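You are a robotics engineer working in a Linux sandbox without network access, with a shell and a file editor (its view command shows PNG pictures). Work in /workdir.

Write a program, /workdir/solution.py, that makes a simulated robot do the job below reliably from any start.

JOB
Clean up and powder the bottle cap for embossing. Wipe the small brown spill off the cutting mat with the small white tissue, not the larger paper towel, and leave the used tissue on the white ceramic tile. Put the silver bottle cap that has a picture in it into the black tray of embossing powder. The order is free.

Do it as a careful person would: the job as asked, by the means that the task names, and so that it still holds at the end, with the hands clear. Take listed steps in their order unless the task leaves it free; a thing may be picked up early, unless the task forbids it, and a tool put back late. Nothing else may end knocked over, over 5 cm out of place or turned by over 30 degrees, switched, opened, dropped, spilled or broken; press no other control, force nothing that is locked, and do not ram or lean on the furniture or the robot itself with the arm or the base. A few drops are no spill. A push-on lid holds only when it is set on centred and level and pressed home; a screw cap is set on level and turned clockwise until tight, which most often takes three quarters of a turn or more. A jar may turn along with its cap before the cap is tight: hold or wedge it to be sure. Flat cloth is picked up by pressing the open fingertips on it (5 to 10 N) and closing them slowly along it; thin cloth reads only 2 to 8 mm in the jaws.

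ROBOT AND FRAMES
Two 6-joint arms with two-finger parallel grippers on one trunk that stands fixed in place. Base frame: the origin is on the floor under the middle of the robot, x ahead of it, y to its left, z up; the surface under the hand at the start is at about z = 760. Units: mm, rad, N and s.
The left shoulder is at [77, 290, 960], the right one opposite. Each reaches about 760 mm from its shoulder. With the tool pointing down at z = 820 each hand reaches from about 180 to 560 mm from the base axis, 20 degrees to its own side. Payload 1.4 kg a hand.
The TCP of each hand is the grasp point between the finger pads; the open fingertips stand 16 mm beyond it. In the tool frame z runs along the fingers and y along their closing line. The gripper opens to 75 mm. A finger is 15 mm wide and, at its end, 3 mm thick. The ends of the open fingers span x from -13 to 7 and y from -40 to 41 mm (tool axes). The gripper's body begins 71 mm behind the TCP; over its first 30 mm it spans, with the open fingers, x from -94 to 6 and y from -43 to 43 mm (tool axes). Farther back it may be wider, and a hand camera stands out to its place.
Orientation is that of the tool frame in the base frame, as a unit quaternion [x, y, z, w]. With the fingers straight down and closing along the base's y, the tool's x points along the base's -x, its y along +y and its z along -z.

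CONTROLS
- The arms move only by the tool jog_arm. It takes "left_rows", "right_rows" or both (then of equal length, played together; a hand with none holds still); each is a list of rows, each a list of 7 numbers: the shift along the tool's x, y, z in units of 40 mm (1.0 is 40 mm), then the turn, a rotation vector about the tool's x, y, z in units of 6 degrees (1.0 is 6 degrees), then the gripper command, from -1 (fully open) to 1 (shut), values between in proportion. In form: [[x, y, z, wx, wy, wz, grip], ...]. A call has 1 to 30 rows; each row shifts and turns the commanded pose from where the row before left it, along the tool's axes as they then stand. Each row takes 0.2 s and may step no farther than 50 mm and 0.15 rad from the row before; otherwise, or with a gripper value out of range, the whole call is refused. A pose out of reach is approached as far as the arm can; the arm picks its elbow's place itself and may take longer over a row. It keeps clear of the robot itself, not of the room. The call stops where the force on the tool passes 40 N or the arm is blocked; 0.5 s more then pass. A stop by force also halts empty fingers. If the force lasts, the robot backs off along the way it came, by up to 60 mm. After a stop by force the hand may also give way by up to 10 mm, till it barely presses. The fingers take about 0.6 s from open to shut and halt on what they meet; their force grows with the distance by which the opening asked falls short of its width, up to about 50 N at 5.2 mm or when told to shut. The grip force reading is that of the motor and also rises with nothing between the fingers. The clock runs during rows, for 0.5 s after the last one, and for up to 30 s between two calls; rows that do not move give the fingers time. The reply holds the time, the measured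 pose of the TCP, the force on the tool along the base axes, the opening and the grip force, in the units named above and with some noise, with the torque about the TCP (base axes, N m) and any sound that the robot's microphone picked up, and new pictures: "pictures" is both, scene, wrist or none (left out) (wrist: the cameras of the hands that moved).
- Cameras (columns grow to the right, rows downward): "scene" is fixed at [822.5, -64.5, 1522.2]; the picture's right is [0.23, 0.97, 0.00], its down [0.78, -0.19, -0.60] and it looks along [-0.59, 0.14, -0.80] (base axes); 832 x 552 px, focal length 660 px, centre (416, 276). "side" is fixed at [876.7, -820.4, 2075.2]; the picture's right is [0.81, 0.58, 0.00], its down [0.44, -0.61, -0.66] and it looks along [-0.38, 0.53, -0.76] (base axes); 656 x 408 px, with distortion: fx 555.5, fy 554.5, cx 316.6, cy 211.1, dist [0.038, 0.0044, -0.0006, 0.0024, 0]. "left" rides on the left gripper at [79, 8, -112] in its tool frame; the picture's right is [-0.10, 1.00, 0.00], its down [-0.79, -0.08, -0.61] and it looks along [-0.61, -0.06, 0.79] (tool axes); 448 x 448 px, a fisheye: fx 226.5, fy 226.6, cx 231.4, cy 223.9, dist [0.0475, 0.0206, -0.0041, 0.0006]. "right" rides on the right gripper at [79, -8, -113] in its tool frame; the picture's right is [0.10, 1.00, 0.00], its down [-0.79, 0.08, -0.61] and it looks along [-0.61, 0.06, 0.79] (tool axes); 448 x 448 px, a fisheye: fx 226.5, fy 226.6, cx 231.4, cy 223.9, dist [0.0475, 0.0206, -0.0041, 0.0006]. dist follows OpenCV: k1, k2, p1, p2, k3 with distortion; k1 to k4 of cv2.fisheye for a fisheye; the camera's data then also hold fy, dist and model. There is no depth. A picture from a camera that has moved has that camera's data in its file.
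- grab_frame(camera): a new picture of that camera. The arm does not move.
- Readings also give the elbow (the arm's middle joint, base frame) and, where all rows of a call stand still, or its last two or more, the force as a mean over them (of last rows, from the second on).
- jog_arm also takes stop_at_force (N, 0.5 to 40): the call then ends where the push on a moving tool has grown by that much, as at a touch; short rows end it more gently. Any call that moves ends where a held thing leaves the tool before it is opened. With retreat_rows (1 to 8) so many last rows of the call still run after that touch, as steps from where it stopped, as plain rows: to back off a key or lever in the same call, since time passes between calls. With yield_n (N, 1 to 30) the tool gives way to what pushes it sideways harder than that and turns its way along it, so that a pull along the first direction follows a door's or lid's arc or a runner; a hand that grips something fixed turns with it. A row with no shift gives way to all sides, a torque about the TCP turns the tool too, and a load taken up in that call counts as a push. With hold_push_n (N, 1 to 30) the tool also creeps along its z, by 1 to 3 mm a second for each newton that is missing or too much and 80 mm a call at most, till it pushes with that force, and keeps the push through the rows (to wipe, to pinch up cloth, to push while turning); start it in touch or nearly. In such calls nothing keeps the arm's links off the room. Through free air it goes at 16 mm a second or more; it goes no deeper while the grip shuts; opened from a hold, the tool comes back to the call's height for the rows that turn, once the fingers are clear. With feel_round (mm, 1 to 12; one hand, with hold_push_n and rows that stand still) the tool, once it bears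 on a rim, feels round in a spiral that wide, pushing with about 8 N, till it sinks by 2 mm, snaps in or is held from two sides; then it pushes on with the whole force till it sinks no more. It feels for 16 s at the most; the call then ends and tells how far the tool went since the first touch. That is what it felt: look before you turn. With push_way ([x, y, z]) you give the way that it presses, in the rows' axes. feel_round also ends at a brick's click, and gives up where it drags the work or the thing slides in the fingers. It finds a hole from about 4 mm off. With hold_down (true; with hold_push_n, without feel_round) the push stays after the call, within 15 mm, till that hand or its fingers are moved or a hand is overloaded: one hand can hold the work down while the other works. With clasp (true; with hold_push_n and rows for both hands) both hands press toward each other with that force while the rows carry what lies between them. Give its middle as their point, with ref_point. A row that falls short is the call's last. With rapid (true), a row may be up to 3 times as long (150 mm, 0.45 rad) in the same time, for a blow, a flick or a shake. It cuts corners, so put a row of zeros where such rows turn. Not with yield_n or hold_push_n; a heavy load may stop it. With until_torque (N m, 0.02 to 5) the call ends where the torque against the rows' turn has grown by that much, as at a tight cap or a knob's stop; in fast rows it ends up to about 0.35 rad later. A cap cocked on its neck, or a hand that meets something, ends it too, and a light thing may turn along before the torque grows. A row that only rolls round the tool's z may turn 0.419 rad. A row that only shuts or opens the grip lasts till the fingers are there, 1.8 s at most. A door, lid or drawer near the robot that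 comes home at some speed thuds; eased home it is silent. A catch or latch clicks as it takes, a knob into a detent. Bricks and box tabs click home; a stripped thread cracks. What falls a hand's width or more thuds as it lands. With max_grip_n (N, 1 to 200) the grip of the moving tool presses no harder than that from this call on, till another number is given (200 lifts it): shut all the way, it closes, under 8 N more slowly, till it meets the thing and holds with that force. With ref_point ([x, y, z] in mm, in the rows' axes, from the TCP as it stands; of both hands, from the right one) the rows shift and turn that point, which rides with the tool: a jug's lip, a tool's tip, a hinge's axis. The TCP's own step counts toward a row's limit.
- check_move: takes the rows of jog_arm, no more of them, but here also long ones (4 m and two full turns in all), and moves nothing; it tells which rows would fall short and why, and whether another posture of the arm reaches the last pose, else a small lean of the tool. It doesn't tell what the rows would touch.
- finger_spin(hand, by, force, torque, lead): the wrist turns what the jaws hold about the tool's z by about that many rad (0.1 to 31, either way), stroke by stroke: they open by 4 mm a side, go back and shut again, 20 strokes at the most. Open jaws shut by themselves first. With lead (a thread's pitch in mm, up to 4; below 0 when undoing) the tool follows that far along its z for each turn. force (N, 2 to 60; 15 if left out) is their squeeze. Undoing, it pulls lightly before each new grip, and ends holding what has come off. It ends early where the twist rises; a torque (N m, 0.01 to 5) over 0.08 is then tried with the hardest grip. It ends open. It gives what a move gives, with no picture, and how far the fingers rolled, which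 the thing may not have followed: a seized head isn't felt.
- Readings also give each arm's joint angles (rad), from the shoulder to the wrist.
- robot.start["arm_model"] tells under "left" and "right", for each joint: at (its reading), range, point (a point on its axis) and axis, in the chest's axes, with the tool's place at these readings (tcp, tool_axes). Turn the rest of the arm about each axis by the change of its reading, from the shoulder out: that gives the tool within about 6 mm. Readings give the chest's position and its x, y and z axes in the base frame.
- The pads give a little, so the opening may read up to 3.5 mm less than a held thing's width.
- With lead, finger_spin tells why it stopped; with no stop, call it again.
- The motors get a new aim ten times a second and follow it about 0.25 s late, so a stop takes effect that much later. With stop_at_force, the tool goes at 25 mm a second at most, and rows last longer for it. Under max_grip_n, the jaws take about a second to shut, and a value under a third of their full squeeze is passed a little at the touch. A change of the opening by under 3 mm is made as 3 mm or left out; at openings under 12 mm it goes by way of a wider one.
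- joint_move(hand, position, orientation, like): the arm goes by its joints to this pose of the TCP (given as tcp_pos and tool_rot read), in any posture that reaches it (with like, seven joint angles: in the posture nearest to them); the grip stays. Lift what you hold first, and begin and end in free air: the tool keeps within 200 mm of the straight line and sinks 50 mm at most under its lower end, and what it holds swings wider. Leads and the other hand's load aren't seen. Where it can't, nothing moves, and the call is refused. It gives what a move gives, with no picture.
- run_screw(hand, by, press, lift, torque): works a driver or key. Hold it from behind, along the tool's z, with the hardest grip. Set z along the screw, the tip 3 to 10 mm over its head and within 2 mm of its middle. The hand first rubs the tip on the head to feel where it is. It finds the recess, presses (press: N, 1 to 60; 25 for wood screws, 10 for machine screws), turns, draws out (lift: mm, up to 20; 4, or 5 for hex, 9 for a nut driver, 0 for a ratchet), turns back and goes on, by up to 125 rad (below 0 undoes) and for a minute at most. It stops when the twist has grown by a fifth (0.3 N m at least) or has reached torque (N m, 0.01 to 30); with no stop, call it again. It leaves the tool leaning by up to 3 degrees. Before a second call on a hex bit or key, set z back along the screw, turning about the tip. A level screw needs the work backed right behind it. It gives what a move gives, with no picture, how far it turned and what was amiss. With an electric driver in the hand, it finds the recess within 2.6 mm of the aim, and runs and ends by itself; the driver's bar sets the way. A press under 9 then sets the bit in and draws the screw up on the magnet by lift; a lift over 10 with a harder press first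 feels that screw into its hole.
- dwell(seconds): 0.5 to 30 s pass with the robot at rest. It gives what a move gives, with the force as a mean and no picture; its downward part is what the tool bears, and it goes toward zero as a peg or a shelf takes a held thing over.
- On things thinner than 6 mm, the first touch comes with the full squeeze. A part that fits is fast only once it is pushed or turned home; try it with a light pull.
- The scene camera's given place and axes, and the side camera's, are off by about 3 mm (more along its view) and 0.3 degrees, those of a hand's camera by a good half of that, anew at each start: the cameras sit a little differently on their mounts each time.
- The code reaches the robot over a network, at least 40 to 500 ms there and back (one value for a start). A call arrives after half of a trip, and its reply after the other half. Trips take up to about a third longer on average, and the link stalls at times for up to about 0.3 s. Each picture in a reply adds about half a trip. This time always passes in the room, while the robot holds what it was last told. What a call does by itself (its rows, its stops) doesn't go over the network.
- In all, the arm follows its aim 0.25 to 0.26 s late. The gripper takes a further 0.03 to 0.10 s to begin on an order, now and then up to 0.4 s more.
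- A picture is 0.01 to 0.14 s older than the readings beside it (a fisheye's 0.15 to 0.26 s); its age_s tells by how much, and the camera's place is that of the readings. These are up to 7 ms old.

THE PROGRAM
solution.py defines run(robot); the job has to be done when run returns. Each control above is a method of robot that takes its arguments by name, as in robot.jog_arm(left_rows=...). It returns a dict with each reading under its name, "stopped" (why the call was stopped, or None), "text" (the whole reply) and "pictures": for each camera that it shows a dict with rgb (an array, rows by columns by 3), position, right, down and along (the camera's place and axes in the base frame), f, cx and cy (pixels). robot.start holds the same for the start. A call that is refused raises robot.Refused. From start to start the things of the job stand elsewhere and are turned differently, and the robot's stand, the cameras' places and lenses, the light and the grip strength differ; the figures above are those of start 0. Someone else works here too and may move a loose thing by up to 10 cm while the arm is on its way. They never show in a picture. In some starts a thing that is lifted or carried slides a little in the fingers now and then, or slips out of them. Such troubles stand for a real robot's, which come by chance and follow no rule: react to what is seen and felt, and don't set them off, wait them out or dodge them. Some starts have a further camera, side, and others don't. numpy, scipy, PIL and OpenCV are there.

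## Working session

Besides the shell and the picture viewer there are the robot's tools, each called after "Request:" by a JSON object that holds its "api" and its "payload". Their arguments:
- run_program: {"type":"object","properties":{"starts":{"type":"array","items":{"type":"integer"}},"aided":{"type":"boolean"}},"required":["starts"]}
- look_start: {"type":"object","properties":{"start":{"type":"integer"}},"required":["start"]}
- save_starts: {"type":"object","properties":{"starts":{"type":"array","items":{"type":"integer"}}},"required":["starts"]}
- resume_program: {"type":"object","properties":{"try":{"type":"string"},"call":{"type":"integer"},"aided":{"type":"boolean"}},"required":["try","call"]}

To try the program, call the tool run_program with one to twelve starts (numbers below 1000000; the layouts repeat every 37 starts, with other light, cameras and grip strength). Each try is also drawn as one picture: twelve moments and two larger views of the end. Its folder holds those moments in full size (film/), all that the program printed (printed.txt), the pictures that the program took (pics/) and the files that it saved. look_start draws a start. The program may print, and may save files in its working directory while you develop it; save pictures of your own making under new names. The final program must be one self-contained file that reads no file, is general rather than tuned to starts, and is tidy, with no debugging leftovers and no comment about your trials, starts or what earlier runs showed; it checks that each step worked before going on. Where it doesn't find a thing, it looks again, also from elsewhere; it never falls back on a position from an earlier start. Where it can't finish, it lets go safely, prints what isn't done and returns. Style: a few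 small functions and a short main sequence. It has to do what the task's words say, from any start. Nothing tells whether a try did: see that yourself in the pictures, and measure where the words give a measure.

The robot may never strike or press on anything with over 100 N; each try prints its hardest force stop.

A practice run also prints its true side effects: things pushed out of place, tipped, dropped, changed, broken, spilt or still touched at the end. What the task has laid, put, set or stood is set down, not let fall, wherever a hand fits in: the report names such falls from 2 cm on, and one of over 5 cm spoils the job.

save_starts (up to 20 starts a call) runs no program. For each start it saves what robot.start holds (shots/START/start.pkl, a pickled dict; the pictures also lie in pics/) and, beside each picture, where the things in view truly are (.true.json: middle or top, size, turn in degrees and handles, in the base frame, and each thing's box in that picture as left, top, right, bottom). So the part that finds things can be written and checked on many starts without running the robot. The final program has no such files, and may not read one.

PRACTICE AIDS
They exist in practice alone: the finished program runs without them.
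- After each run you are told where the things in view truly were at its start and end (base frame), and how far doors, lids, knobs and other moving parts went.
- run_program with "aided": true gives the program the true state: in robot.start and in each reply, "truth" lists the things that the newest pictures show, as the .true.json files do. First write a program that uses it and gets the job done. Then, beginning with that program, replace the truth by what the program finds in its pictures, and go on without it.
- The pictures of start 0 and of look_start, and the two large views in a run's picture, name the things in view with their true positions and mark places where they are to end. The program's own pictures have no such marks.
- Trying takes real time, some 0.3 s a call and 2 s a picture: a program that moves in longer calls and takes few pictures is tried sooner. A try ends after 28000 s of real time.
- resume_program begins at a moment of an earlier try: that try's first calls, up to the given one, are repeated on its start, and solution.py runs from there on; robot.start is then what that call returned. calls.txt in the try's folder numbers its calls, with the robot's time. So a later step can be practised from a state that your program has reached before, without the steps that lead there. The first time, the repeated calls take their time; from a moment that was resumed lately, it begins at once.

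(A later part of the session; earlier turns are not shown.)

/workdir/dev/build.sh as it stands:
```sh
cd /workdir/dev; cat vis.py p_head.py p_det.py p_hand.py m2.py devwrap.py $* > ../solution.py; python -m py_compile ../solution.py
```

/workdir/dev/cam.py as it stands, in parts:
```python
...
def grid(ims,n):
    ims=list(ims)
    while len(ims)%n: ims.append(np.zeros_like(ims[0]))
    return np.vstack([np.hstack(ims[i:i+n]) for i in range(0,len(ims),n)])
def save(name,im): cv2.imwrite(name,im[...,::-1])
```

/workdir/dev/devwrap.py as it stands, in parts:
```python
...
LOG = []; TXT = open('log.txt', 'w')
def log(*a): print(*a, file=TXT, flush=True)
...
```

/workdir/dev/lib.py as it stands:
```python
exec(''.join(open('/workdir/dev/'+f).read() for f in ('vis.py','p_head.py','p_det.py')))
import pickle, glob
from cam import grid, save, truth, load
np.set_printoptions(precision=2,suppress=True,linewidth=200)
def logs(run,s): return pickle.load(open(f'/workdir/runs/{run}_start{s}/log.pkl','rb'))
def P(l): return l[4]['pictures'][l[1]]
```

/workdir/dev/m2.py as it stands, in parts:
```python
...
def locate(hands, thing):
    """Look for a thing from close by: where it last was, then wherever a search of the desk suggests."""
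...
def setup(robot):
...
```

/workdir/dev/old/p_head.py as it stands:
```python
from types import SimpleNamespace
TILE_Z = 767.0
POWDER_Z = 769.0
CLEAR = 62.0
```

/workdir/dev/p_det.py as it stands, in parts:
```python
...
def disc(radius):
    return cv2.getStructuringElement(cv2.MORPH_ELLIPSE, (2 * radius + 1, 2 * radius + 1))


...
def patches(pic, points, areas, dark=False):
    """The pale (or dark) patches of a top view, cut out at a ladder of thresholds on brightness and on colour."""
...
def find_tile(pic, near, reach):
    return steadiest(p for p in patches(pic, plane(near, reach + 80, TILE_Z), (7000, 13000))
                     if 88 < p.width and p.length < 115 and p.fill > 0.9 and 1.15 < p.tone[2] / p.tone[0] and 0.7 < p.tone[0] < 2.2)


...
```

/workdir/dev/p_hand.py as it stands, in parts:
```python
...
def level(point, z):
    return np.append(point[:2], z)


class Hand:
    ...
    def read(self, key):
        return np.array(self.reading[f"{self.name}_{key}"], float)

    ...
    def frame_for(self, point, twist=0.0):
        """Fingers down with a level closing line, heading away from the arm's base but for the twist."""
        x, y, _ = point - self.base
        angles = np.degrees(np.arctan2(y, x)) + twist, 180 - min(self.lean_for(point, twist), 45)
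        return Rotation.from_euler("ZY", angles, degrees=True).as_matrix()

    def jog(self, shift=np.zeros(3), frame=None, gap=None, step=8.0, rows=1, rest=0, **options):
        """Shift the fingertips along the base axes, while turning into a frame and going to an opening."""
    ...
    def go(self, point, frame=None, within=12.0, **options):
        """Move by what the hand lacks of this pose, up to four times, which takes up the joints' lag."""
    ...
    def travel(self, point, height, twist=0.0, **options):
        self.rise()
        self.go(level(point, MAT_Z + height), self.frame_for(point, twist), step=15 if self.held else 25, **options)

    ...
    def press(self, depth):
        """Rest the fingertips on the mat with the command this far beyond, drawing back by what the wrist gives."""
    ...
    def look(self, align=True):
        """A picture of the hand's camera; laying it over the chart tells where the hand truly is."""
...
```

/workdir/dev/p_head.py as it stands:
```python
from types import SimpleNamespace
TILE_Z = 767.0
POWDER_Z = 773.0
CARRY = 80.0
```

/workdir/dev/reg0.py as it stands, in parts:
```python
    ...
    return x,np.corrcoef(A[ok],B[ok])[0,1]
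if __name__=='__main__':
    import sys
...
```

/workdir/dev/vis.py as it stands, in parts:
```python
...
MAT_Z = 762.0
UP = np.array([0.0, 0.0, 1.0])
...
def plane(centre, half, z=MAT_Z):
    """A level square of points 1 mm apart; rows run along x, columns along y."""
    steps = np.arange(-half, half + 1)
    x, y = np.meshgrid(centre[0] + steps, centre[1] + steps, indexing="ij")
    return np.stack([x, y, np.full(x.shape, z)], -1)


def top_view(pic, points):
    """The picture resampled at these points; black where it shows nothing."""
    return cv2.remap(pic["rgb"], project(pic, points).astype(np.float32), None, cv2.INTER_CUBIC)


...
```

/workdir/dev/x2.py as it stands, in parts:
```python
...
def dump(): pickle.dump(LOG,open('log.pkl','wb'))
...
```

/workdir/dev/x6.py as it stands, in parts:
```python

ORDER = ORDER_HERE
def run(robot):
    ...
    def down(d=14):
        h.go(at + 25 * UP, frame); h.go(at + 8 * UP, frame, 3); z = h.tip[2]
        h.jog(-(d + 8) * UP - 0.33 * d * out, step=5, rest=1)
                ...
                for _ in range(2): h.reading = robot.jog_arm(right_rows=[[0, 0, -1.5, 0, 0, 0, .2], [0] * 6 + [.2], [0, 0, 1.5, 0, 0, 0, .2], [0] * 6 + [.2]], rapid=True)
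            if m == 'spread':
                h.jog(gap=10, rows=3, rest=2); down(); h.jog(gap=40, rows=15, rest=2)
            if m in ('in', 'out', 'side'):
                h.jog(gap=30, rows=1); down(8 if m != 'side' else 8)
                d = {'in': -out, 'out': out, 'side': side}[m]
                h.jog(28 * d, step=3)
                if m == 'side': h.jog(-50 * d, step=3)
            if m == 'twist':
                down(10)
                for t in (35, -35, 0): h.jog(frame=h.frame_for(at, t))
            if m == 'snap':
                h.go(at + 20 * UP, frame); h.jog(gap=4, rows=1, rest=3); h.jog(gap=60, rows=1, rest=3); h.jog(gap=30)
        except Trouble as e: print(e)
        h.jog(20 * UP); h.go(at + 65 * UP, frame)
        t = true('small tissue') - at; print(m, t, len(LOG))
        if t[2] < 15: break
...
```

View /workdir/dev/h.png

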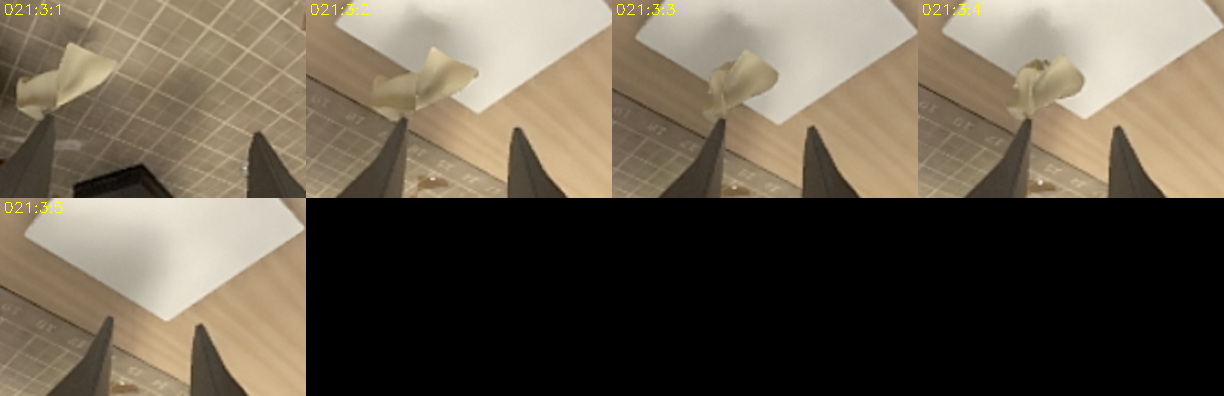

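```bash
cd /workdir/dev; grep -nE "set_down|put/|rise" ../runs/017_start25/log.txt | head -24 | cut -c1-190; sed -n 54,68p ../runs/017_start25/calls.txt | tr '\n' ';'; echo; grep -n "" ../runs/020_start3/log.txt | sed -n 55,95p | cut -c1-170
```

```text
56:    r put/travel          t=113 at [347.3 -96.1 838.2] [35.4 18.9  0.2] off [-1.2 -1.1 -3.8] F [ 6.1  2.6 -0.9] gap 1.5 24.9 
59:    r put/set_down        t=114 at [347.7 -95.6 822.1] [35.4 21.2 -0.1] off [0.2 1.4 5.1] F [-0.6 -0.2  3. ] gap 1.5 24.4 
60:    r put/set_down        t=116 at [347.7 -96.  788.8] [35.2 20.2 -0.1] off [0.2 1.  1.8] F [ 0.1 -1.1  3.7] gap 1.5 24.1 
61:    r put/set_down        t=117 at [348.6 -96.1 774.4] [35.1 20.2  0.1] off [ 1.1  0.9 -0.6] F [-3.7 -1.   1.7] gap 1.5 24.4 
62:    r put/set_down        t=118 at [347.7 -96.7 770. ] [35.3 19.8  0.1] off [0.2 0.3 1. ] F [0.3 0.3 5.1] gap 1.5 24.3 
63:#15 r put/set_down        look at [347.7 -96.7 770. ] [35.3 19.8  0.1] match 0.43 0.72 err [-2.   0.9  1.2] [-1.5 -0.5 -0.3]
64:    r put/set_down        t=120 at [348.4 -95.7 770.1] [35.4 20.   0.2] off - F [-0.2 -0.1  2.5] gap 28.0 0.0 
65:#16 r put/set_down        look at [348.4 -95.7 770.1] [35.4 20.   0.2] match 0.43 0.69 err [-2.   0.9  1.2] [-1.5 -0.5 -0.3]
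66:    r set_down/travel     t=123 at [ 342.7 -100.2  829.4] [35.4 18.3  0.1] off [ -5.7  -4.5 -12.6] F [-0.4  0.5 -3.7] gap 28.0 0.0 
67:    r set_down/travel     t=124 at [349.2 -95.1 842.7] [35.5 18.6  0.1] off [0.7 0.6 0.7] F [ 0.5 -1.  -1.9] gap 28.0 0.0 
68:    r set_down/travel     t=124 at [348.9 -95.5 844.4] [35.4 19.9  0.1] off [1.4 1.5 2.4] F [ 4.3  2.2 -1.5] gap 28.0 0.1 
284:    l put/travel          t=440 at [559.5  79.8 843.2] [-23.2  26.7  -0.5] off [ 23.3 -72.9   1.2] F [-0.6  0.1  0.3] gap 0.0 31.5 stopped in row 6 (left hand): the held thing left the t
54 116.0 s jog_arm;55 117.0 s jog_arm;56 117.8 s jog_arm;57 117.9 s grab_frame;58 120.3 s jog_arm;59 120.4 s grab_frame;60 122.8 s jog_arm;61 123.7 s jog_arm;62 124.5 s jog_arm;63 128.3 s jog_arm;64 128.4 s grab_frame;65 132.2 s jog_arm;66 132.3 s grab_frame;67 136.1 s jog_arm;68 136.2 s grab_frame;
55:    r regrip/travel       t=97 at [517.1 -35.3 847.7] [30.4 20.1 -0. ] off [ 2.1 -0.3  5.7] F [3.  1.6 1.9] gap 35.6 0.1 
56:    r drop/regrip         t=99 at [514.9 -32.9 797.3] [30.5 20.4  0. ] off [-0.1  2.1  1.3] F [3.  1.3 1.8] gap 35.6 0.1 
57:    r drop/regrip         t=101 at [512.5 -35.1 775.4] [30.5 19.4  0.2] off [-2.5 -0.1 -4.6] F [-4.8 -3.7  0.3] gap 35.6 0.0 
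58:    r drop/regrip         t=102 at [515.6 -33.3 771.8] [30.2 20.4  0.2] off [0.6 1.7 2.8] F [3.8 2.1 0.6] gap 35.6 0.1 
59:    r drop/regrip         t=102 at [514.4 -34.3 768.8] [30.3 20.   0.3] off [-0.6  0.7 -0.2] F [-3.7 -3.   0.6] gap 35.6 0.0 
60:    r regrip/press        t=104 at [514.8 -34.2 763.3] [30.2 20.9  0.2] off - F [3.4 3.7 6.7] gap 35.6 0.2 
61:    r regrip/press        t=106 at [514.9 -34.4 762.9] [30.2 21.4  0.3] off - F [3.1 2.6 8.3] gap 35.6 0.0 
62:    r drop/regrip         t=111 at [519.3 -36.1 763.6] [29.8 22.3 -0.9] off - F [-1.3 -2.   6.3] gap 2.0 18.5 
63:    r drop/regrip         t=113 at [508.5 -42.3 765.1] [30.  19.4 -0.8] off - F [-3.1 -2.7  0. ] gap 2.0 19.0 
64:    r regrip/rise         t=115 at [507.9 -43.1 831.1] [30.  18.2 -0.6] off [ -0.5  -0.7 -10.9] F [ 5.8  4.3 -2.3] gap 2.0 19.1 
65:RES regrip 36 2.0
66:    r measure/travel      t=117 at [482.1  -8.  852. ] [34.6 20.2  0.4] off [0.2 0.1 5. ] F [9.9 6.5 1.2] gap 2.0 19.0 
67:#13 r wipe/measure        look at [483.1 -10.9 849.7] [34.3 20.1  0.1] match 0.93 0.72 err [  5.  -13.4  -3.4] [ 0.6  1.2 -2.5]
68:    r wipe                t=120 at [457.7 -25.6 792. ] [34.6 20.   0.2] off [ 1.2 -0.2  0. ] F [ 5.5  2.9 -0.9] gap 2.0 19.0 
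69:#14 r wipe                look at [458.8 -25.9 793.1] [34.6 19.6  0.5] match 0.86 0.69 err [  6.3 -13.6  -2.3] [ 0.5  1.8 -2.5]
70:    r wipe                t=122 at [460.4 -22.1 784. ] [34.9 21.2  0.1] off [ 3.9  3.3 11. ] F [2.4 1.  1.1] gap 2.0 19.3 
71:    r wipe                t=123 at [459.1 -23.6 779.8] [34.8 21.   0.1] off [2.6 1.8 6.8] F [-1.4 -1.   2.4] gap 2.0 19.5 
72:    r wipe                t=124 at [454.8 -26.9 771.5] [34.8 19.4 -0. ] off [-1.7 -1.5 -1.5] F [-1.  -1.6  0.9] gap 2.0 19.0 
73:    r wipe                t=125 at [456.8 -25.4 766.2] [34.8 19.8 -0. ] off [ 0.3 -0.   0.2] F [-4.4 -3.6  0.5] gap 2.0 18.7 
74:    r wipe                t=137 at [442.6  -7.7 763.8] [34.9 19.5  0.2] off - F [-5.1 -5.8  0.9] gap 2.0 18.9 
75:    r wipe                t=141 at [465.7 -40.  763.2] [34.7 19.5  0.2] off - F [-0.8  1.1 -0.4] gap 2.0 18.9 
76:    r wipe                t=144 at [443.3  -8.4 763.8] [34.9 19.7 -0.1] off - F [-4.7 -4.1  0.9] gap 2.0 18.4 
77:    r wipe                t=147 at [463.5 -36.  762.8] [35.1 19.6  1. ] off - F [-3.7  0.1  0.8] gap 2.0 18.8 
78:    r wipe                t=149 at [455.3 -24.  763. ] [34.7 19.6 -0.4] off - F [-1.5 -1.8  0.1] gap 2.0 19.2 
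79:    r travel/rise         t=167 at [451.1 -26.6 831.2] [34.8 18.2 -0.3] off [ -4.2  -2.6 -10.8] F [-2.2 -2.3 -3.4] gap 2.0 18.8 
80:    r measure/travel      t=168 at [481.9  -4.6 859.7] [34.6 21.4 -0.1] off [ 0.   3.5 12.7] F [1.8 0.2 1.2] gap 2.0 18.2 
81:    r measure/travel      t=169 at [481.9  -5.4 852.3] [34.7 20.4 -0.1] off [0.1 2.7 5.3] F [-5.6 -3.6 -0.8] gap 2.0 18.4 
82:#15 r wipe/measure        look at [479.8  -3.4 852.1] [35.  21.  -0.4] match 0.91 0.71 err [  3.9 -11.5  -2.5] [ 0.6  1.1 -2.2]
83:RES 15 148 715 0.207 [-9.2  2.2  0. ]
84:    r drop/travel         t=172 at [511.8 -81.7 831.8] [26.  18.4  0.2] off [ -0.4  -1.5 -10.2] F [ 2.6  0.9 -0.4] gap 2.0 18.9 
85:    r drop                t=175 at [511.  -82.6 830.5] [26.  18.4  0.2] off - F [ 0.5  0.7 -1.3] gap 74.9 0.1 
86:    r shots/travel        t=176 at [489.8 -91.8 883.6] [26.1 20.6  0.2] off [4.5 1.5 1.6] F [5.9 2.1 0.4] gap 74.9 0.0 
87:#16 r drop/shots          look at [489.7 -91.6 883.6] [26.  20.8  0.9] match 0.93 0.54 err [  3.8 -11.5  -2.5] [ 1.3  1.3 -2.3]
88:    r drop/shots          t=180 at [506.8 -82.7 829.3] [25.7 20.2  0.1] off [-5.4 -2.5  7.3] F [-5.4 -1.8 -0.9] gap 74.9 0.2 
89:#17 r drop/shots          look at [507.1 -82.6 830.5] [25.6 20.  -0.1] match 0.89 0.55 err [  4.1 -11.3  -1.3] [ 1.   1.3 -2.4]
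90:    r drop/shots          t=182 at [516.5 -77.9 800.2] [25.7 20.8 -0.2] off [4.3 2.3 4.2] F [-1.  -0.1  1.9] gap 74.9 0.0 
91:#18 r drop/shots          look at [516.6 -77.4 800.3] [25.8 20.8 -0.2] match 0.83 0.54 err [  4.2 -10.7  -1.2] [ 1.1  1.3 -2.3]
92:    r travel/rise         t=184 at [511.1 -79.6 822.5] [25.9 19.  -0.2] off [ -5.5  -2.2 -19.5] F [ 0.8  0.4 -2.2] gap 74.9 0.0 
93:    r travel/rise         t=186 at [516.9 -76.6 843.2] [25.9 19.7 -0.2] off [0.3 0.8 1.2] F [-3.  -2.1 -2.8] gap 74.9 0.0 
94:    r park/travel         t=190 at [ 280.9 -451.5  961.3] [-34.2  19.7  -0.1] off [ 0.9 -1.4 -0.7] F [-1.9  1.4 -4.1] gap 74.9 0.3 
95:WAD wet mat 16 [ 527. -106.  784.]
```

```bash
cd /workdir/dev; python - <<'E'
s=open('x6.py').read()
s=s.replace("            if m == 'twist':","            if m == 'press':\n                h.jog(gap=30, rows=1); down(12)\n            if m == 'twist':")
open('x6.py','w').write(s)
E
sed "s/ORDER_HERE/['press','spread','out','side','twist','in']/" x6.py > x6b.py; sh build.sh x6b.py
```

```text
(no output)
```

Request:
{"api": "resume_program", "payload": {"try": "020_start3", "call": 78, "aided": true}}

```text
start 3: the program ran to its end; ended at 266 s after 52 calls; force stops 0; side effects: wipe is still touched; picture: runs/023_start3/film.png
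truly, at the start (base frame, mm): small tissue middle [565.0, -39.0, 763.0], its own corners [[529.0, -29.0, 762.0], [546.0, -71.0, 762.0], [601.0, -49.0, 762.0], [585.0, -7.0, 762.0]], 100% lying open; ceramic tile top [300.0, -100.0, 767.0], turned -93.0 degrees; picture bottle cap middle [569.0, 52.0, 764.0], turned 103.0 degrees; powder tray middle [494.0, 290.0, 783.0], turned 6.0 degrees; ceramic tile middle [300.0, -100.0, 763.0], turned -90.0 degrees; circle punch middle [583.0, -193.0, 787.0], turned 78.0 degrees; punch lever middle [588.0, -222.0, 797.0], turned to -0.0 degrees (shut 0.0, open 14.0); teaspoon middle [502.0, 470.0, 768.0], turned 0.0 degrees
truly, at the end (base frame, mm): small tissue middle [310.0, -124.0, 813.0], its own corners [[319.0, -120.0, 800.0], [301.0, -129.0, 806.0], [307.0, -125.0, 819.0], [316.0, -124.0, 830.0]], 10% lying open; ceramic tile top [302.0, -99.0, 767.0], turned -93.0 degrees; picture bottle cap middle [569.0, 52.0, 764.0], turned 103.0 degrees; powder tray middle [494.0, 290.0, 783.0], turned 6.0 degrees; ceramic tile middle [302.0, -99.0, 763.0], turned -90.0 degrees; circle punch middle [583.0, -193.0, 787.0], turned 78.0 degrees; punch lever middle [588.0, -222.0, 797.0], turned to -0.0 degrees (shut 0.0, open 14.0); teaspoon middle [502.0, 470.0, 768.0], turned 0.0 degrees; sorting dish middle [490.0, 600.0, 777.0], turned -90.0 degrees; tweezers middle [478.0, -408.0, 764.0], turned 0.0 degrees; blank bottle cap middle [637.0, -222.0, 776.0], turned -90.0 degrees; tweezers leaf middle [480.0, -414.0, 764.0], turned to -0.0 degrees (shut 0.0, open 5.0); ink pad lid middle [662.0, 2.0, 775.0], turned 59.0 degrees; embossing ink pad middle [662.0, 2.0, 768.0], turned 59.0 degrees; tin lid middle [480.0, 730.0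, 791.0], turned -90.0 degrees; wooden block middle [670.0, -236.0, 768.0], turned -12.0 degrees
truly, parts that move: punch lever turns from 0 (shut) to 14 (open) degrees: -0 at the start, -0 to -0 on the way, -0 at the end; lighter safety switch slides from 0 (shut) to 5 (open) mm: 0 at the start, 0 to 0 on the way, 0 at the end; lighter trigger slides from 0 (shut) to 8 (open) mm: -0 at the start, -0 to -0 on the way, -0 at the end; tweezers leaf turns from 0 (shut) to 5 (open) degrees: -0 at the start, -0 to -0 on the way, -0 at the end
start [ 15. -19.  50.]
press [  3. -21.  45.] 3
spread [  5. -29.  43.] 4
out [ 10. -23.  51.] 5
side [  7. -30.  43.] 6
twist [ 12. -23.  47.] 7
in [ 10. -25.  46.] 8
```

Request:
{"api": "resume_program", "payload": {"try": "020_start19", "call": 150, "aided": true}}

```text
start 19: the program ran to its end; ended at 324 s after 18 calls; force stops 0; side effects: none; picture: runs/024_start19/film.png
truly, at the start (base frame, mm): small tissue middle [565.0, -139.0, 763.0], its own corners [[529.0, -129.0, 762.0], [546.0, -171.0, 762.0], [601.0, -149.0, 762.0], [585.0, -107.0, 762.0]], 100% lying open; ceramic tile top [300.0, -200.0, 767.0], turned -93.0 degrees; picture bottle cap middle [537.0, -95.0, 764.0], turned 27.0 degrees; powder tray middle [471.0, 67.0, 783.0], turned 96.0 degrees; ceramic tile middle [300.0, -200.0, 763.0], turned -90.0 degrees; punch lever middle [588.0, -322.0, 797.0], turned to -0.0 degrees (shut 0.0, open 14.0); circle punch middle [583.0, -293.0, 787.0], turned 78.0 degrees; tweezers middle [478.0, -508.0, 764.0], turned 0.0 degrees; blank bottle cap middle [637.0, -322.0, 776.0], turned -90.0 degrees; tweezers leaf middle [480.0, -514.0, 764.0], turned to -0.0 degrees (shut 0.0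, open 5.0); ink pad lid middle [662.0, -98.0, 775.0], turned 59.0 degrees; wooden block middle [670.0, -336.0, 768.0], turned -12.0 degrees; embossing ink pad middle [662.0, -98.0, 768.0], turned 59.0 degrees
truly, at the end (base frame, mm): small tissue middle [328.0, -219.0, 769.0], its own corners [[331.0, -221.0, 769.0], [327.0, -224.0, 767.0], [331.0, -209.0, 768.0], [340.0, -212.0, 767.0]], 9% lying open; ceramic tile top [325.0, -211.0, 767.0], turned -93.0 degrees; picture bottle cap middle [537.0, -95.0, 764.0], turned 27.0 degrees; powder tray middle [471.0, 67.0, 783.0], turned 96.0 degrees; ceramic tile middle [325.0, -211.0, 763.0], turned -90.0 degrees; circle punch middle [583.0, -293.0, 787.0], turned 78.0 degrees; punch lever middle [588.0, -322.0, 797.0], turned to -0.0 degrees (shut 0.0, open 14.0); sorting dish middle [490.0, 500.0, 777.0], turned -90.0 degrees; tin lid middle [480.0, 630.0, 791.0], turned -90.0 degrees; tweezers middle [478.0, -508.0, 764.0], turned 0.0 degrees; charm tin middle [480.0, 630.0, 776.0], turned -90.0 degrees; blank bottle cap middle [637.0, -322.0, 776.0], turned -90.0 degrees; teaspoon middle [502.0, 370.0, 768.0], turned 0.0 degrees; tweezers leaf middle [480.0, -514.0, 764.0], turned to -0.0 degrees (shut 0.0, open 5.0); ink pad lid middle [662.0, -98.0, 775.0], turned 59.0 degrees; embossing ink pad middle [662.0, -98.0, 768.0], turned 59.0 degrees
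truly, parts that move: punch lever turns from 0 (shut) to 14 (open) degrees: -0 at the start, -0 to -0 on the way, -0 at the end; tweezers leaf turns from 0 (shut) to 5 (open) degrees: -0 at the start, -0 to -0 on the way, -0 at the end; lighter safety switch slides from 0 (shut) to 5 (open) mm: 0 at the start, 0 to 0 on the way, 0 at the end; lighter trigger slides from 0 (shut) to 8 (open) mm: -0 at the start, -0 to -0 on the way, -0 at the end
start [  5. -25.  67.]
press [  6. -14.  67.] 3
spread [ 3. -8.  2.] 4
```

```bash
cd /workdir/dev; grep -hE "^WAD" ../runs/020_start*/log.txt; ls ../runs | tr '\n' ' '; python - <<'E'
from lib import *
for run,s in (('020',3),('020',19),('017',25)):
    L=logs(run,s); print(run,s,[(i+1,l[0][:8],l[1][0]) for i,l in enumerate(L)][:36])
E
```

```text
WAD dry mat 9 [ 511. -147.  765.]
WAD wet mat 16 [ 492. -156.  766.]
WAD wet wood 20 [295. -52. 799.]
WAD wet edge 24 [ 337. -163.  769.]
WAD tile 31
WAD dry mat 9 [515. -35. 766.]
WAD wet mat 16 [ 527. -106.  784.]
WAD wet wood 20 [354. -24. 778.]
003_start0 004_start0 004_start25 005_start3 006_start3 007_start18 007_start2 007_start3 007_start35 008_start18 008_start2 008_start3 008_start35 009_start18 009_start2 009_start3 009_start35 010_start18 010_start2 010_start3 010_start35 011_start18 011_start2 011_start3 011_start35 012_start2 012_start3 013_start3 014_start2 014_start3 015_start0 015_start25 015_start5 016_start0 016_start25 016_start5 017_start14 017_start25 017_start30 018_start25 019_start2 019_start25 020_start19 020_start3 021_start3 022_start25 023_start3 024_start19 020 3 [(1, 'chart', 's'), (2, 'locate', 'r'), (3, 'locate', 'r'), (4, 'pick/loc', 'r'), (5, 'pick', 'r'), (6, 'pick', 'r'), (7, 'pick', 'r'), (8, 'pick', 'r'), (9, 'drop/sho', 'r'), (10, 'drop/sho',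 'r'), (11, 'drop/sho', 'r'), (12, 'scene', 's'), (13, 'wipe/mea', 'r'), (14, 'wipe', 'r'), (15, 'wipe/mea', 'r'), (16, 'drop/sho', 'r'), (17, 'drop/sho', 'r'), (18, 'drop/sho', 'r'), (19, 'scene', 's'), (20, 'drop/sho', 'r'), (21, 'drop/sho', 'r'), (22, 'drop/sho', 'r'), (23, 'scene', 's')]
020 19 [(1, 'chart', 's'), (2, 'locate', 'r'), (3, 'locate', 'r'), (4, 'pick/loc', 'r'), (5, 'pick', 'r'), (6, 'pick', 'r'), (7, 'pick', 'r'), (8, 'pick', 'r'), (9, 'drop/sho', 'r'), (10, 'drop/sho', 'r'), (11, 'drop/sho', 'r'), (12, 'scene', 's'), (13, 'wipe/mea', 'r'), (14, 'wipe', 'r'), (15, 'wipe/mea', 'r'), (16, 'drop/sho', 'r'), (17, 'drop/sho', 'r'), (18, 'drop/sho', 'r'), (19, 'scene', 's'), (20, 'drop/sho', 'r'), (21, 'drop/sho', 'r'), (22, 'drop/sho', 'r'), (23, 'scene', 's'), (24, 'drop/sho', 'r'), (25, 'drop/sho', 'r'), (26, 'drop/sho', 'r'), (27, 'scene', 's'), (28, 'put', 'r'), (29, 'put/set_', 'r'), (30, 'put/set_', 'r'), (31, 'locate', 'r'), (32, 'measure', 'r'), (33, 'measure', 'r'), (34, 'measure', 'r'), (35, 'measure', 'r')]
017 25 [(1, 'chart', 's'), (2, 'clean_up', 'r'), (3, 'clean_up', 'r'), (4, 'pick/loc', 'r'), (5, 'clean_up', 'r'), (6, 'clean_up', 'r'), (7, 'clean_up', 'r'), (8, 'clean_up', 'r'), (9, 'clean_up', 'r'), (10, 'clean_up', 'r'), (11, 'wipe/mea', 'r'), (12, 'clean_up', 'r'), (13, 'wipe/mea', 'r'), (14, 'clean_up', 'r'), (15, 'put/set_', 'r'), (16, 'put/set_', 'r'), (17, 'clean_up', 'r'), (18, 'pick/loc', 'r'), (19, 'locate/v', 'r'), (20, 'locate/v', 'l'), (21, 'locate/v', 'r'), (22, 'locate/v', 'l'), (23, 'locate/v', 'l'), (24, 'clean_up', 'r'), (25, 'pick/loc', 'r'), (26, 'locate/v', 'r'), (27, 'locate/v', 'l'), (28, 'locate/v', 'r'), (29, 'locate/v', 'l'), (30, 'locate/v', 'l'), (31, 'clean_up', 'r'), (32, 'pick/loc', 'r'), (33, 'locate/v', 'r'),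 (34, 'locate/v', 'l'), (35, 'locate/v', 'r'), (36, 'locate/v', 'l')]
```

```bash
cd /workdir/dev; cat > twad.py <<'E'
from lib import *
CASES=[('020',19,(9,10,11,12),(511,-147)),('020',19,(16,17,18,19),(492,-156)),('020',19,(24,25,26,27),(337,-163)),('020',3,(9,10,11,12),(515,-35)),('017',25,(18,19,21,23),(552,-176))]
if __name__=='__main__':
    ims=[]
    for run,s,ks,at in CASES:
        L=logs(run,s)
        for k in ks:
            v=top_view(P(L[k-1]),plane(at,70,765)); v=cv2.resize(v,None,fx=1.3,fy=1.3); cv2.putText(v,f'{s}:{k}',(3,14),0,0.5,(255,255,0),1); ims.append(v)
    save('h.png',grid(ims,8))
E
python twad.py
```

```text
(no output)
```

View /workdir/dev/h.png

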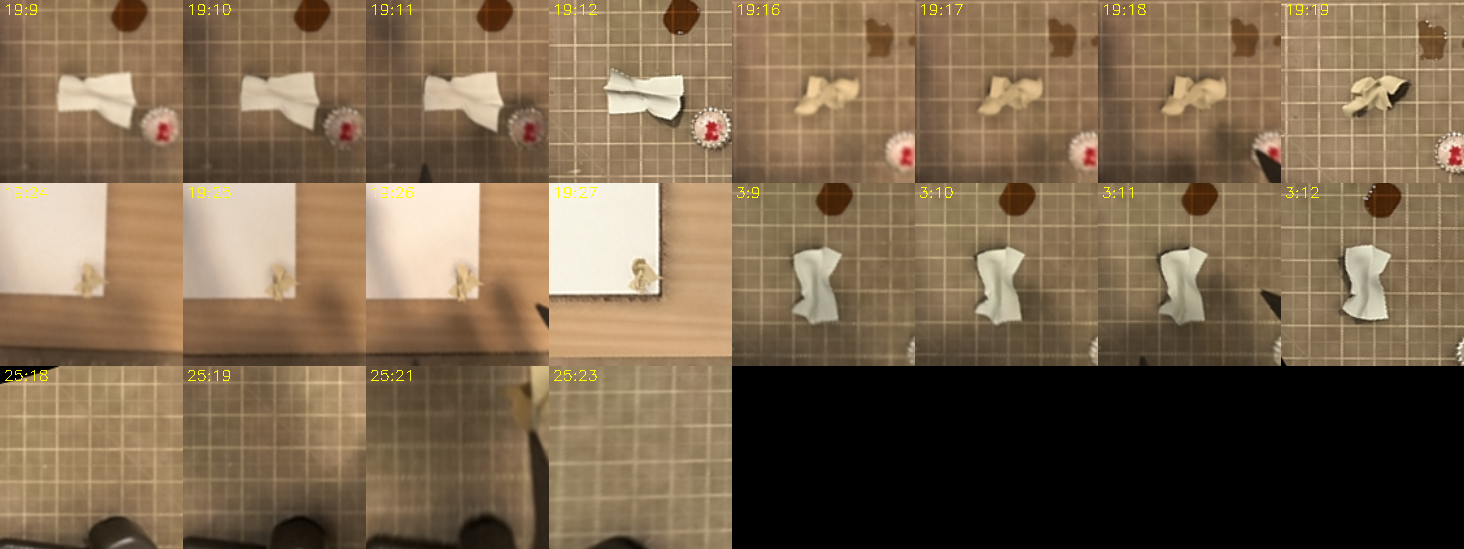

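```bash
cd /workdir/dev; cat > twad2.py <<'E'
from lib import *
from twad import CASES
def cands(pic,near,reach):
    found=[p for p in patches(pic, plane(near, reach + 40, MAT_Z + 3), (250, 3600)) if p.length<75 and p.tone.min()>1.15]
    out=[]
    while found:
        groups=[[p for p in found if np.linalg.norm(p.at-q.at)<8] for q in found]; g=max(groups,key=len)
        found=[p for p in found if not any(p is q for q in g)]
        if len(g)>1: out.append((len(g),g[len(g)//2]))
    return out
def show(n,p):
    r,g,b=np.log(p.pixels).T if len(p.pixels) else [np.zeros(1)]*3
    return f"n{n} at{p.at[:2].round()} {p.length:.0f}x{p.width:.0f} f{p.fill:.2f} t{p.tone} rg{np.percentile(r-g,95)-np.median(r-g):.2f} sd{r.std():.2f}"
if __name__=='__main__':
  for run,s,ks,at in CASES[:4]:
    L=logs(run,s)
    for k in (ks[0],ks[2],ks[3]):
        print(s,k,at)
        for n,p in cands(P(L[k-1]),np.array([*at,762.]),130 if k!=ks[3] else 330): print('   ',show(n,p))
E
python twad2.py
```

```text
19 9 (511, -147)
    n13 at[ 517. -144.] 57x40 f0.66 t[1.61 1.87 2.23] rg0.03 sd0.05
    n11 at[ 588. -264.] 35x26 f0.76 t[1.41 1.53 1.75] rg0.03 sd0.16
    n6 at[532. -95.] 25x16 f0.66 t[1.44 1.6  1.84] rg0.03 sd0.05
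    n3 at[ 627. -186.] 55x13 f0.57 t[1.3  1.34 1.5 ] rg0.01 sd0.05
    n3 at[ 641. -277.] 52x13 f0.61 t[1.94 2.17 2.45] rg0.02 sd0.13
    n3 at[ 506. -133.] 30x13 f0.79 t[1.42 1.57 1.82] rg0.01 sd0.01
19 11 (511, -147)
    n12 at[ 511. -142.] 61x40 f0.63 t[1.82 2.08 2.43] rg0.02 sd0.05
    n5 at[ 615. -273.] 63x52 f0.77 t[1.6  1.74 2.  ] rg0.04 sd0.18
    n5 at[ 633. -277.] 37x14 f0.76 t[1.85 2.15 2.68] rg0.03 sd0.17
    n3 at[ 602. -275.] 36x29 f0.69 t[1.24 1.33 1.48] rg0.03 sd0.16
    n3 at[534. -98.] 30x18 f0.55 t[1.36 1.49 1.64] rg0.03 sd0.07
19 12 (511, -147)
    n15 at[ 697. -192.] 40x17 f0.84 t[1.39 2.7  2.77] rg0.03 sd0.14
    n12 at[ 523. -145.] 54x12 f0.71 t[1.58 1.83 2.13] rg0.01 sd0.01
    n11 at[ 594. -290.] 34x27 f0.80 t[2.4  2.48 2.35] rg0.01 sd0.02
    n8 at[536. -93.] 27x19 f0.53 t[1.54 1.67 1.93] rg0.02 sd0.06
    n6 at[ 639. -325.] 25x23 f0.78 t[1.25 1.4  1.62] rg0.01 sd0.02
    n5 at[ 625. -172.] 31x13 f0.69 t[1.3  1.38 1.54] rg0.02 sd0.07
    n3 at[ 560. -264.] 34x19 f0.68 t[1.2  1.22 1.24] rg0.02 sd0.10
    n2 at[ 506. -131.] 30x13 f0.69 t[1.54 1.75 2.05] rg0.01 sd0.01
19 16 (492, -156)
    n7 at[534. -97.] 26x17 f0.67 t[1.49 1.62 1.86] rg0.03 sd0.05
    n6 at[ 599. -261.] 51x45 f0.76 t[1.61 1.83 2.33] rg0.04 sd0.21
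    n4 at[ 586. -264.] 31x23 f0.71 t[1.3  1.37 1.58] rg0.02 sd0.21
    n4 at[ 492. -155.] 50x24 f0.44 t[1.48 1.56 1.59] rg0.01 sd0.06
    n3 at[ 625. -181.] 56x19 f0.59 t[1.21 1.26 1.35] rg0.02 sd0.08
    n2 at[ 643. -274.] 48x11 f0.53 t[1.95 2.17 2.47] rg0.02 sd0.09
19 18 (492, -156)
    n7 at[ 614. -263.] 65x57 f0.71 t[1.66 1.82 2.2 ] rg0.05 sd0.20
    n5 at[ 619. -174.] 29x13 f0.69 t[1.31 1.37 1.53] rg0.02 sd0.05
    n5 at[533. -91.] 29x18 f0.66 t[1.46 1.55 1.8 ] rg0.09 sd0.07
    n3 at[ 600. -272.] 34x29 f0.72 t[1.29 1.36 1.48] rg0.03 sd0.16
    n2 at[ 634. -270.] 37x12 f0.72 t[2.27 2.65 3.43] rg0.02 sd0.11
    n2 at[ 495. -141.] 72x30 f0.49 t[1.37 1.46 1.46] rg0.02 sd0.10
    n2 at[ 495. -152.] 48x28 f0.51 t[1.5  1.6  1.64] rg0.01 sd0.07
19 19 (492, -156)
    n14 at[ 697. -193.] 39x16 f0.81 t[1.41 2.74 2.81] rg0.03 sd0.13
    n11 at[ 594. -290.] 34x27 f0.80 t[2.42 2.48 2.35] rg0.01 sd0.02
    n8 at[536. -93.] 27x19 f0.53 t[1.52 1.63 1.91] rg0.02 sd0.06
    n5 at[ 639. -325.] 25x23 f0.78 t[1.25 1.4  1.62] rg0.01 sd0.02
    n5 at[ 625. -172.] 31x13 f0.69 t[1.3  1.39 1.54] rg0.02 sd0.07
    n3 at[ 560. -264.] 34x19 f0.66 t[1.2  1.22 1.24] rg0.02 sd0.10
    n2 at[ 498. -155.] 51x22 f0.42 t[1.42 1.51 1.55] rg0.02 sd0.07
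19 24 (337, -163)
19 26 (337, -163)
    n2 at[387. -97.] 27x15 f0.63 t[1.5  1.5  1.48] rg0.01 sd0.03
19 27 (337, -163)
    n11 at[ 594. -290.] 34x27 f0.80 t[2.42 2.48 2.35] rg0.01 sd0.02
    n8 at[536. -93.] 27x19 f0.53 t[1.52 1.64 1.92] rg0.02 sd0.06
    n5 at[ 639. -325.] 25x23 f0.78 t[1.25 1.4  1.62] rg0.01 sd0.02
    n5 at[ 625. -172.] 31x13 f0.69 t[1.3  1.4  1.55] rg0.02 sd0.07
    n3 at[ 560. -264.] 34x19 f0.67 t[1.2  1.22 1.24] rg0.02 sd0.10
3 9 (515, -35)
    n11 at[522. -40.] 55x35 f0.60 t[1.57 1.78 2.14] rg0.01 sd0.07
    n10 at[ 586. -171.] 25x25 f0.65 t[1.36 1.41 1.61] rg0.03 sd0.22
    n7 at[575.  42.] 28x23 f0.58 t[1.51 1.56 1.83] rg0.04 sd0.08
    n4 at[ 666. -180.] 38x32 f0.78 t[2.05 2.1  2.05] rg0.01 sd0.05
    n3 at[631. -94.] 55x13 f0.54 t[1.36 1.41 1.56] rg0.02 sd0.06
    n3 at[507. -43.] 39x27 f0.47 t[1.58 1.83 2.16] rg0.01 sd0.03
3 11 (515, -35)
    n11 at[519. -41.] 51x34 f0.53 t[1.61 1.86 2.2 ] rg0.01 sd0.07
    n8 at[575.  41.] 28x16 f0.58 t[1.75 1.88 2.2 ] rg0.03 sd0.08
    n7 at[ 612. -175.] 59x54 f0.75 t[1.54 1.7  2.07] rg0.04 sd0.23
    n3 at[632. -98.] 51x13 f0.52 t[1.35 1.41 1.59] rg0.02 sd0.08
    n2 at[510. -38.] 35x29 f0.46 t[1.62 1.85 2.19] rg0.01 sd0.03
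3 12 (515, -35)
    n13 at[521. -39.] 56x33 f0.64 t[1.6  1.84 2.2 ] rg0.02 sd0.05
    n8 at[576.  40.] 29x18 f0.59 t[1.56 1.69 1.96] rg0.02 sd0.10
    n2 at[583. 295.] 44x8 f0.74 t[1.75 1.76 1.69] rg0.02 sd0.03
    n2 at[503. -38.] 25x18 f0.56 t[1.5  1.72 2.01] rg0.01 sd0.03
```

```bash
cd /workdir/dev; cat > ttile.py <<'E'
from lib import *
import json,os
ims=[]
for d in sorted(glob.glob('../runs/01[5-7]_*')+glob.glob('../runs/020_*')):
    run,s=os.path.basename(d).split('_start'); L=logs(run,s)
    try: t=find_tile(P(L[0]),np.array([330,-150,762.]),120)
    except Exception as e: print(d,'nochart'); continue
    if t is None: print(d,'no tile'); continue
    n=0
    for k,l in enumerate(L):
        if l[2] is None or l[1] not in('left','right') or np.hypot(*(l[2]-t.at)[:2])>60 or l[2][2]<790: continue
        f=find_tile(P(l),t.at,40)
        at=f.at if f else t.at
        pts=plane(at,44,TILE_Z); v=top_view(P(l),pts)
        r,g,b=cv2.split(cv2.GaussianBlur(np.log(v+np.float32(4)),(0,0),1.2))
        hat=cv2.morphologyEx(r-b,cv2.MORPH_TOPHAT,disc(20),borderType=cv2.BORDER_REPLICATE)
        ins=np.linalg.norm(pts-at,axis=-1)<43
        c=(hat>0.1)&ins
        im=cv2.resize(v,None,fx=1.6,fy=1.6); cv2.putText(im,f'{run}:{s}:{k+1} {bool(f):d}',(1,10),0,0.36,(0,0,255),1); cv2.putText(im,f'{c.sum()} {hat[ins].max():.2f}',(1,136),0,0.42,(255,0,0),1); ims.append(im); n+=1
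        if n>=5: break
save('h.png',grid(ims,10))
E
python ttile.py
```

```text
(no output)
```

View /workdir/dev/h.png

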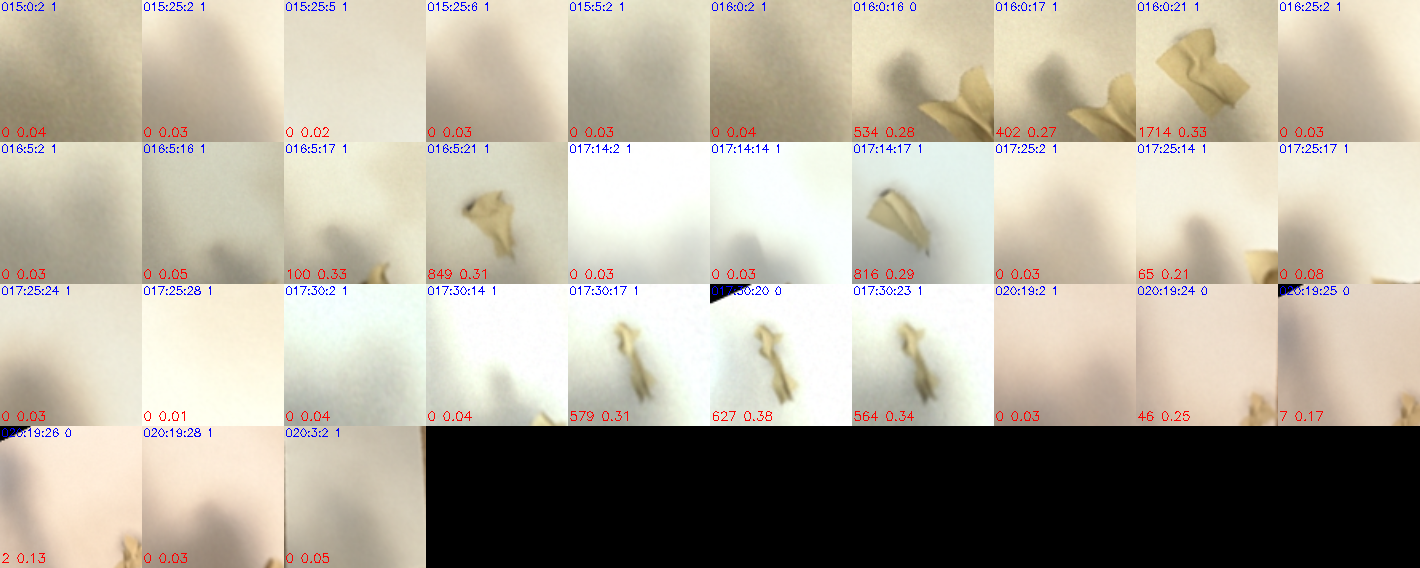

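```bash
cd /workdir/dev; cat > x7.py <<'E'

def run(robot):
    hands, spill, tile, tray, tissue, cap = setup(robot)
    h = hands[1]
    def true(name):
        for c in ('right', 'scene'):
            rep = robot.grab_frame(camera=c); T = rep['truth']; T = T.get('things', T) if isinstance(T, dict) else T
            if c == 'right': LOG.append(('x', 'right', h.tip, h.frame, rep))
            for t in T:
                if t.get('name') == name and 'centre' in t: return np.array(t['centre'], float)
    mode = MODE_HERE
    locate(hands, spill); home = level(spill.at + [55, -45, 0], MAT_Z)
    at = locate(hands, tissue).at; out = []
    for cycle in range(7):
        at = level(at, MAT_Z); frame = h.frame_for(at)
        h.travel(at, 60, gap=24 if cycle == 0 else 30); h.look()
        h.go(at + 34 * UP, frame, 8); h.go(at + 18 * UP, frame, 8); h.go(at + 7 * UP, frame, 3); h.press(18)
        if mode == 'A': h.jog(gap=0, rows=12, rest=2, max_grip_n=20)
        else: h.jog(gap=mode, rows=int((h.gap - mode) / 3.1), rest=3)
        h.jog(28 * UP); h.go(at + 50 * UP, frame)
        g = (float(h.read('finger_gap')), float(h.read('gripper_force')))
        t = true('small tissue')
        if t[2] < 785: out.append(f'miss{g}'); at = t; continue
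        s = level(spill.at, MAT_Z); frame = h.frame_for(s); h.go(s + 30 * UP, frame)
        for height, within in ((11, 4), (4, 3)): h.go(s + height * UP, frame, within)
        if cycle == 0: robot.dwell(seconds=10)
        for stroke in (22, -44, 44, -44, 26): h.jog(stroke * frame[:, 1], step=4)
        h.go(s + 40 * UP, frame); t = true('small tissue')
        if t[2] < 780: out.append(f'lost{g}'); at = t; continue
        frame = h.frame_for(home); h.go(home + 25 * UP, frame); h.go(home + 10 * UP, frame, 5); h.go(home + 3 * UP, frame, 3)
        h.jog(gap=60, rows=8, rest=2); h.go(home + 50 * UP, frame)
        at = true('small tissue')
        if at[2] > 780: out.append(f'SNAG{g}'); break
        out.append(f'ok{g}')
    print(mode, *out)
_run = run
def run(robot):
    try: _run(robot)
    finally: pickle.dump(LOG, open('log.pkl', 'wb'))
E
sed "s/MODE_HERE/1.5/" x7.py > x7b.py; sh build.sh x7b.py
```

```text
(no output)
```

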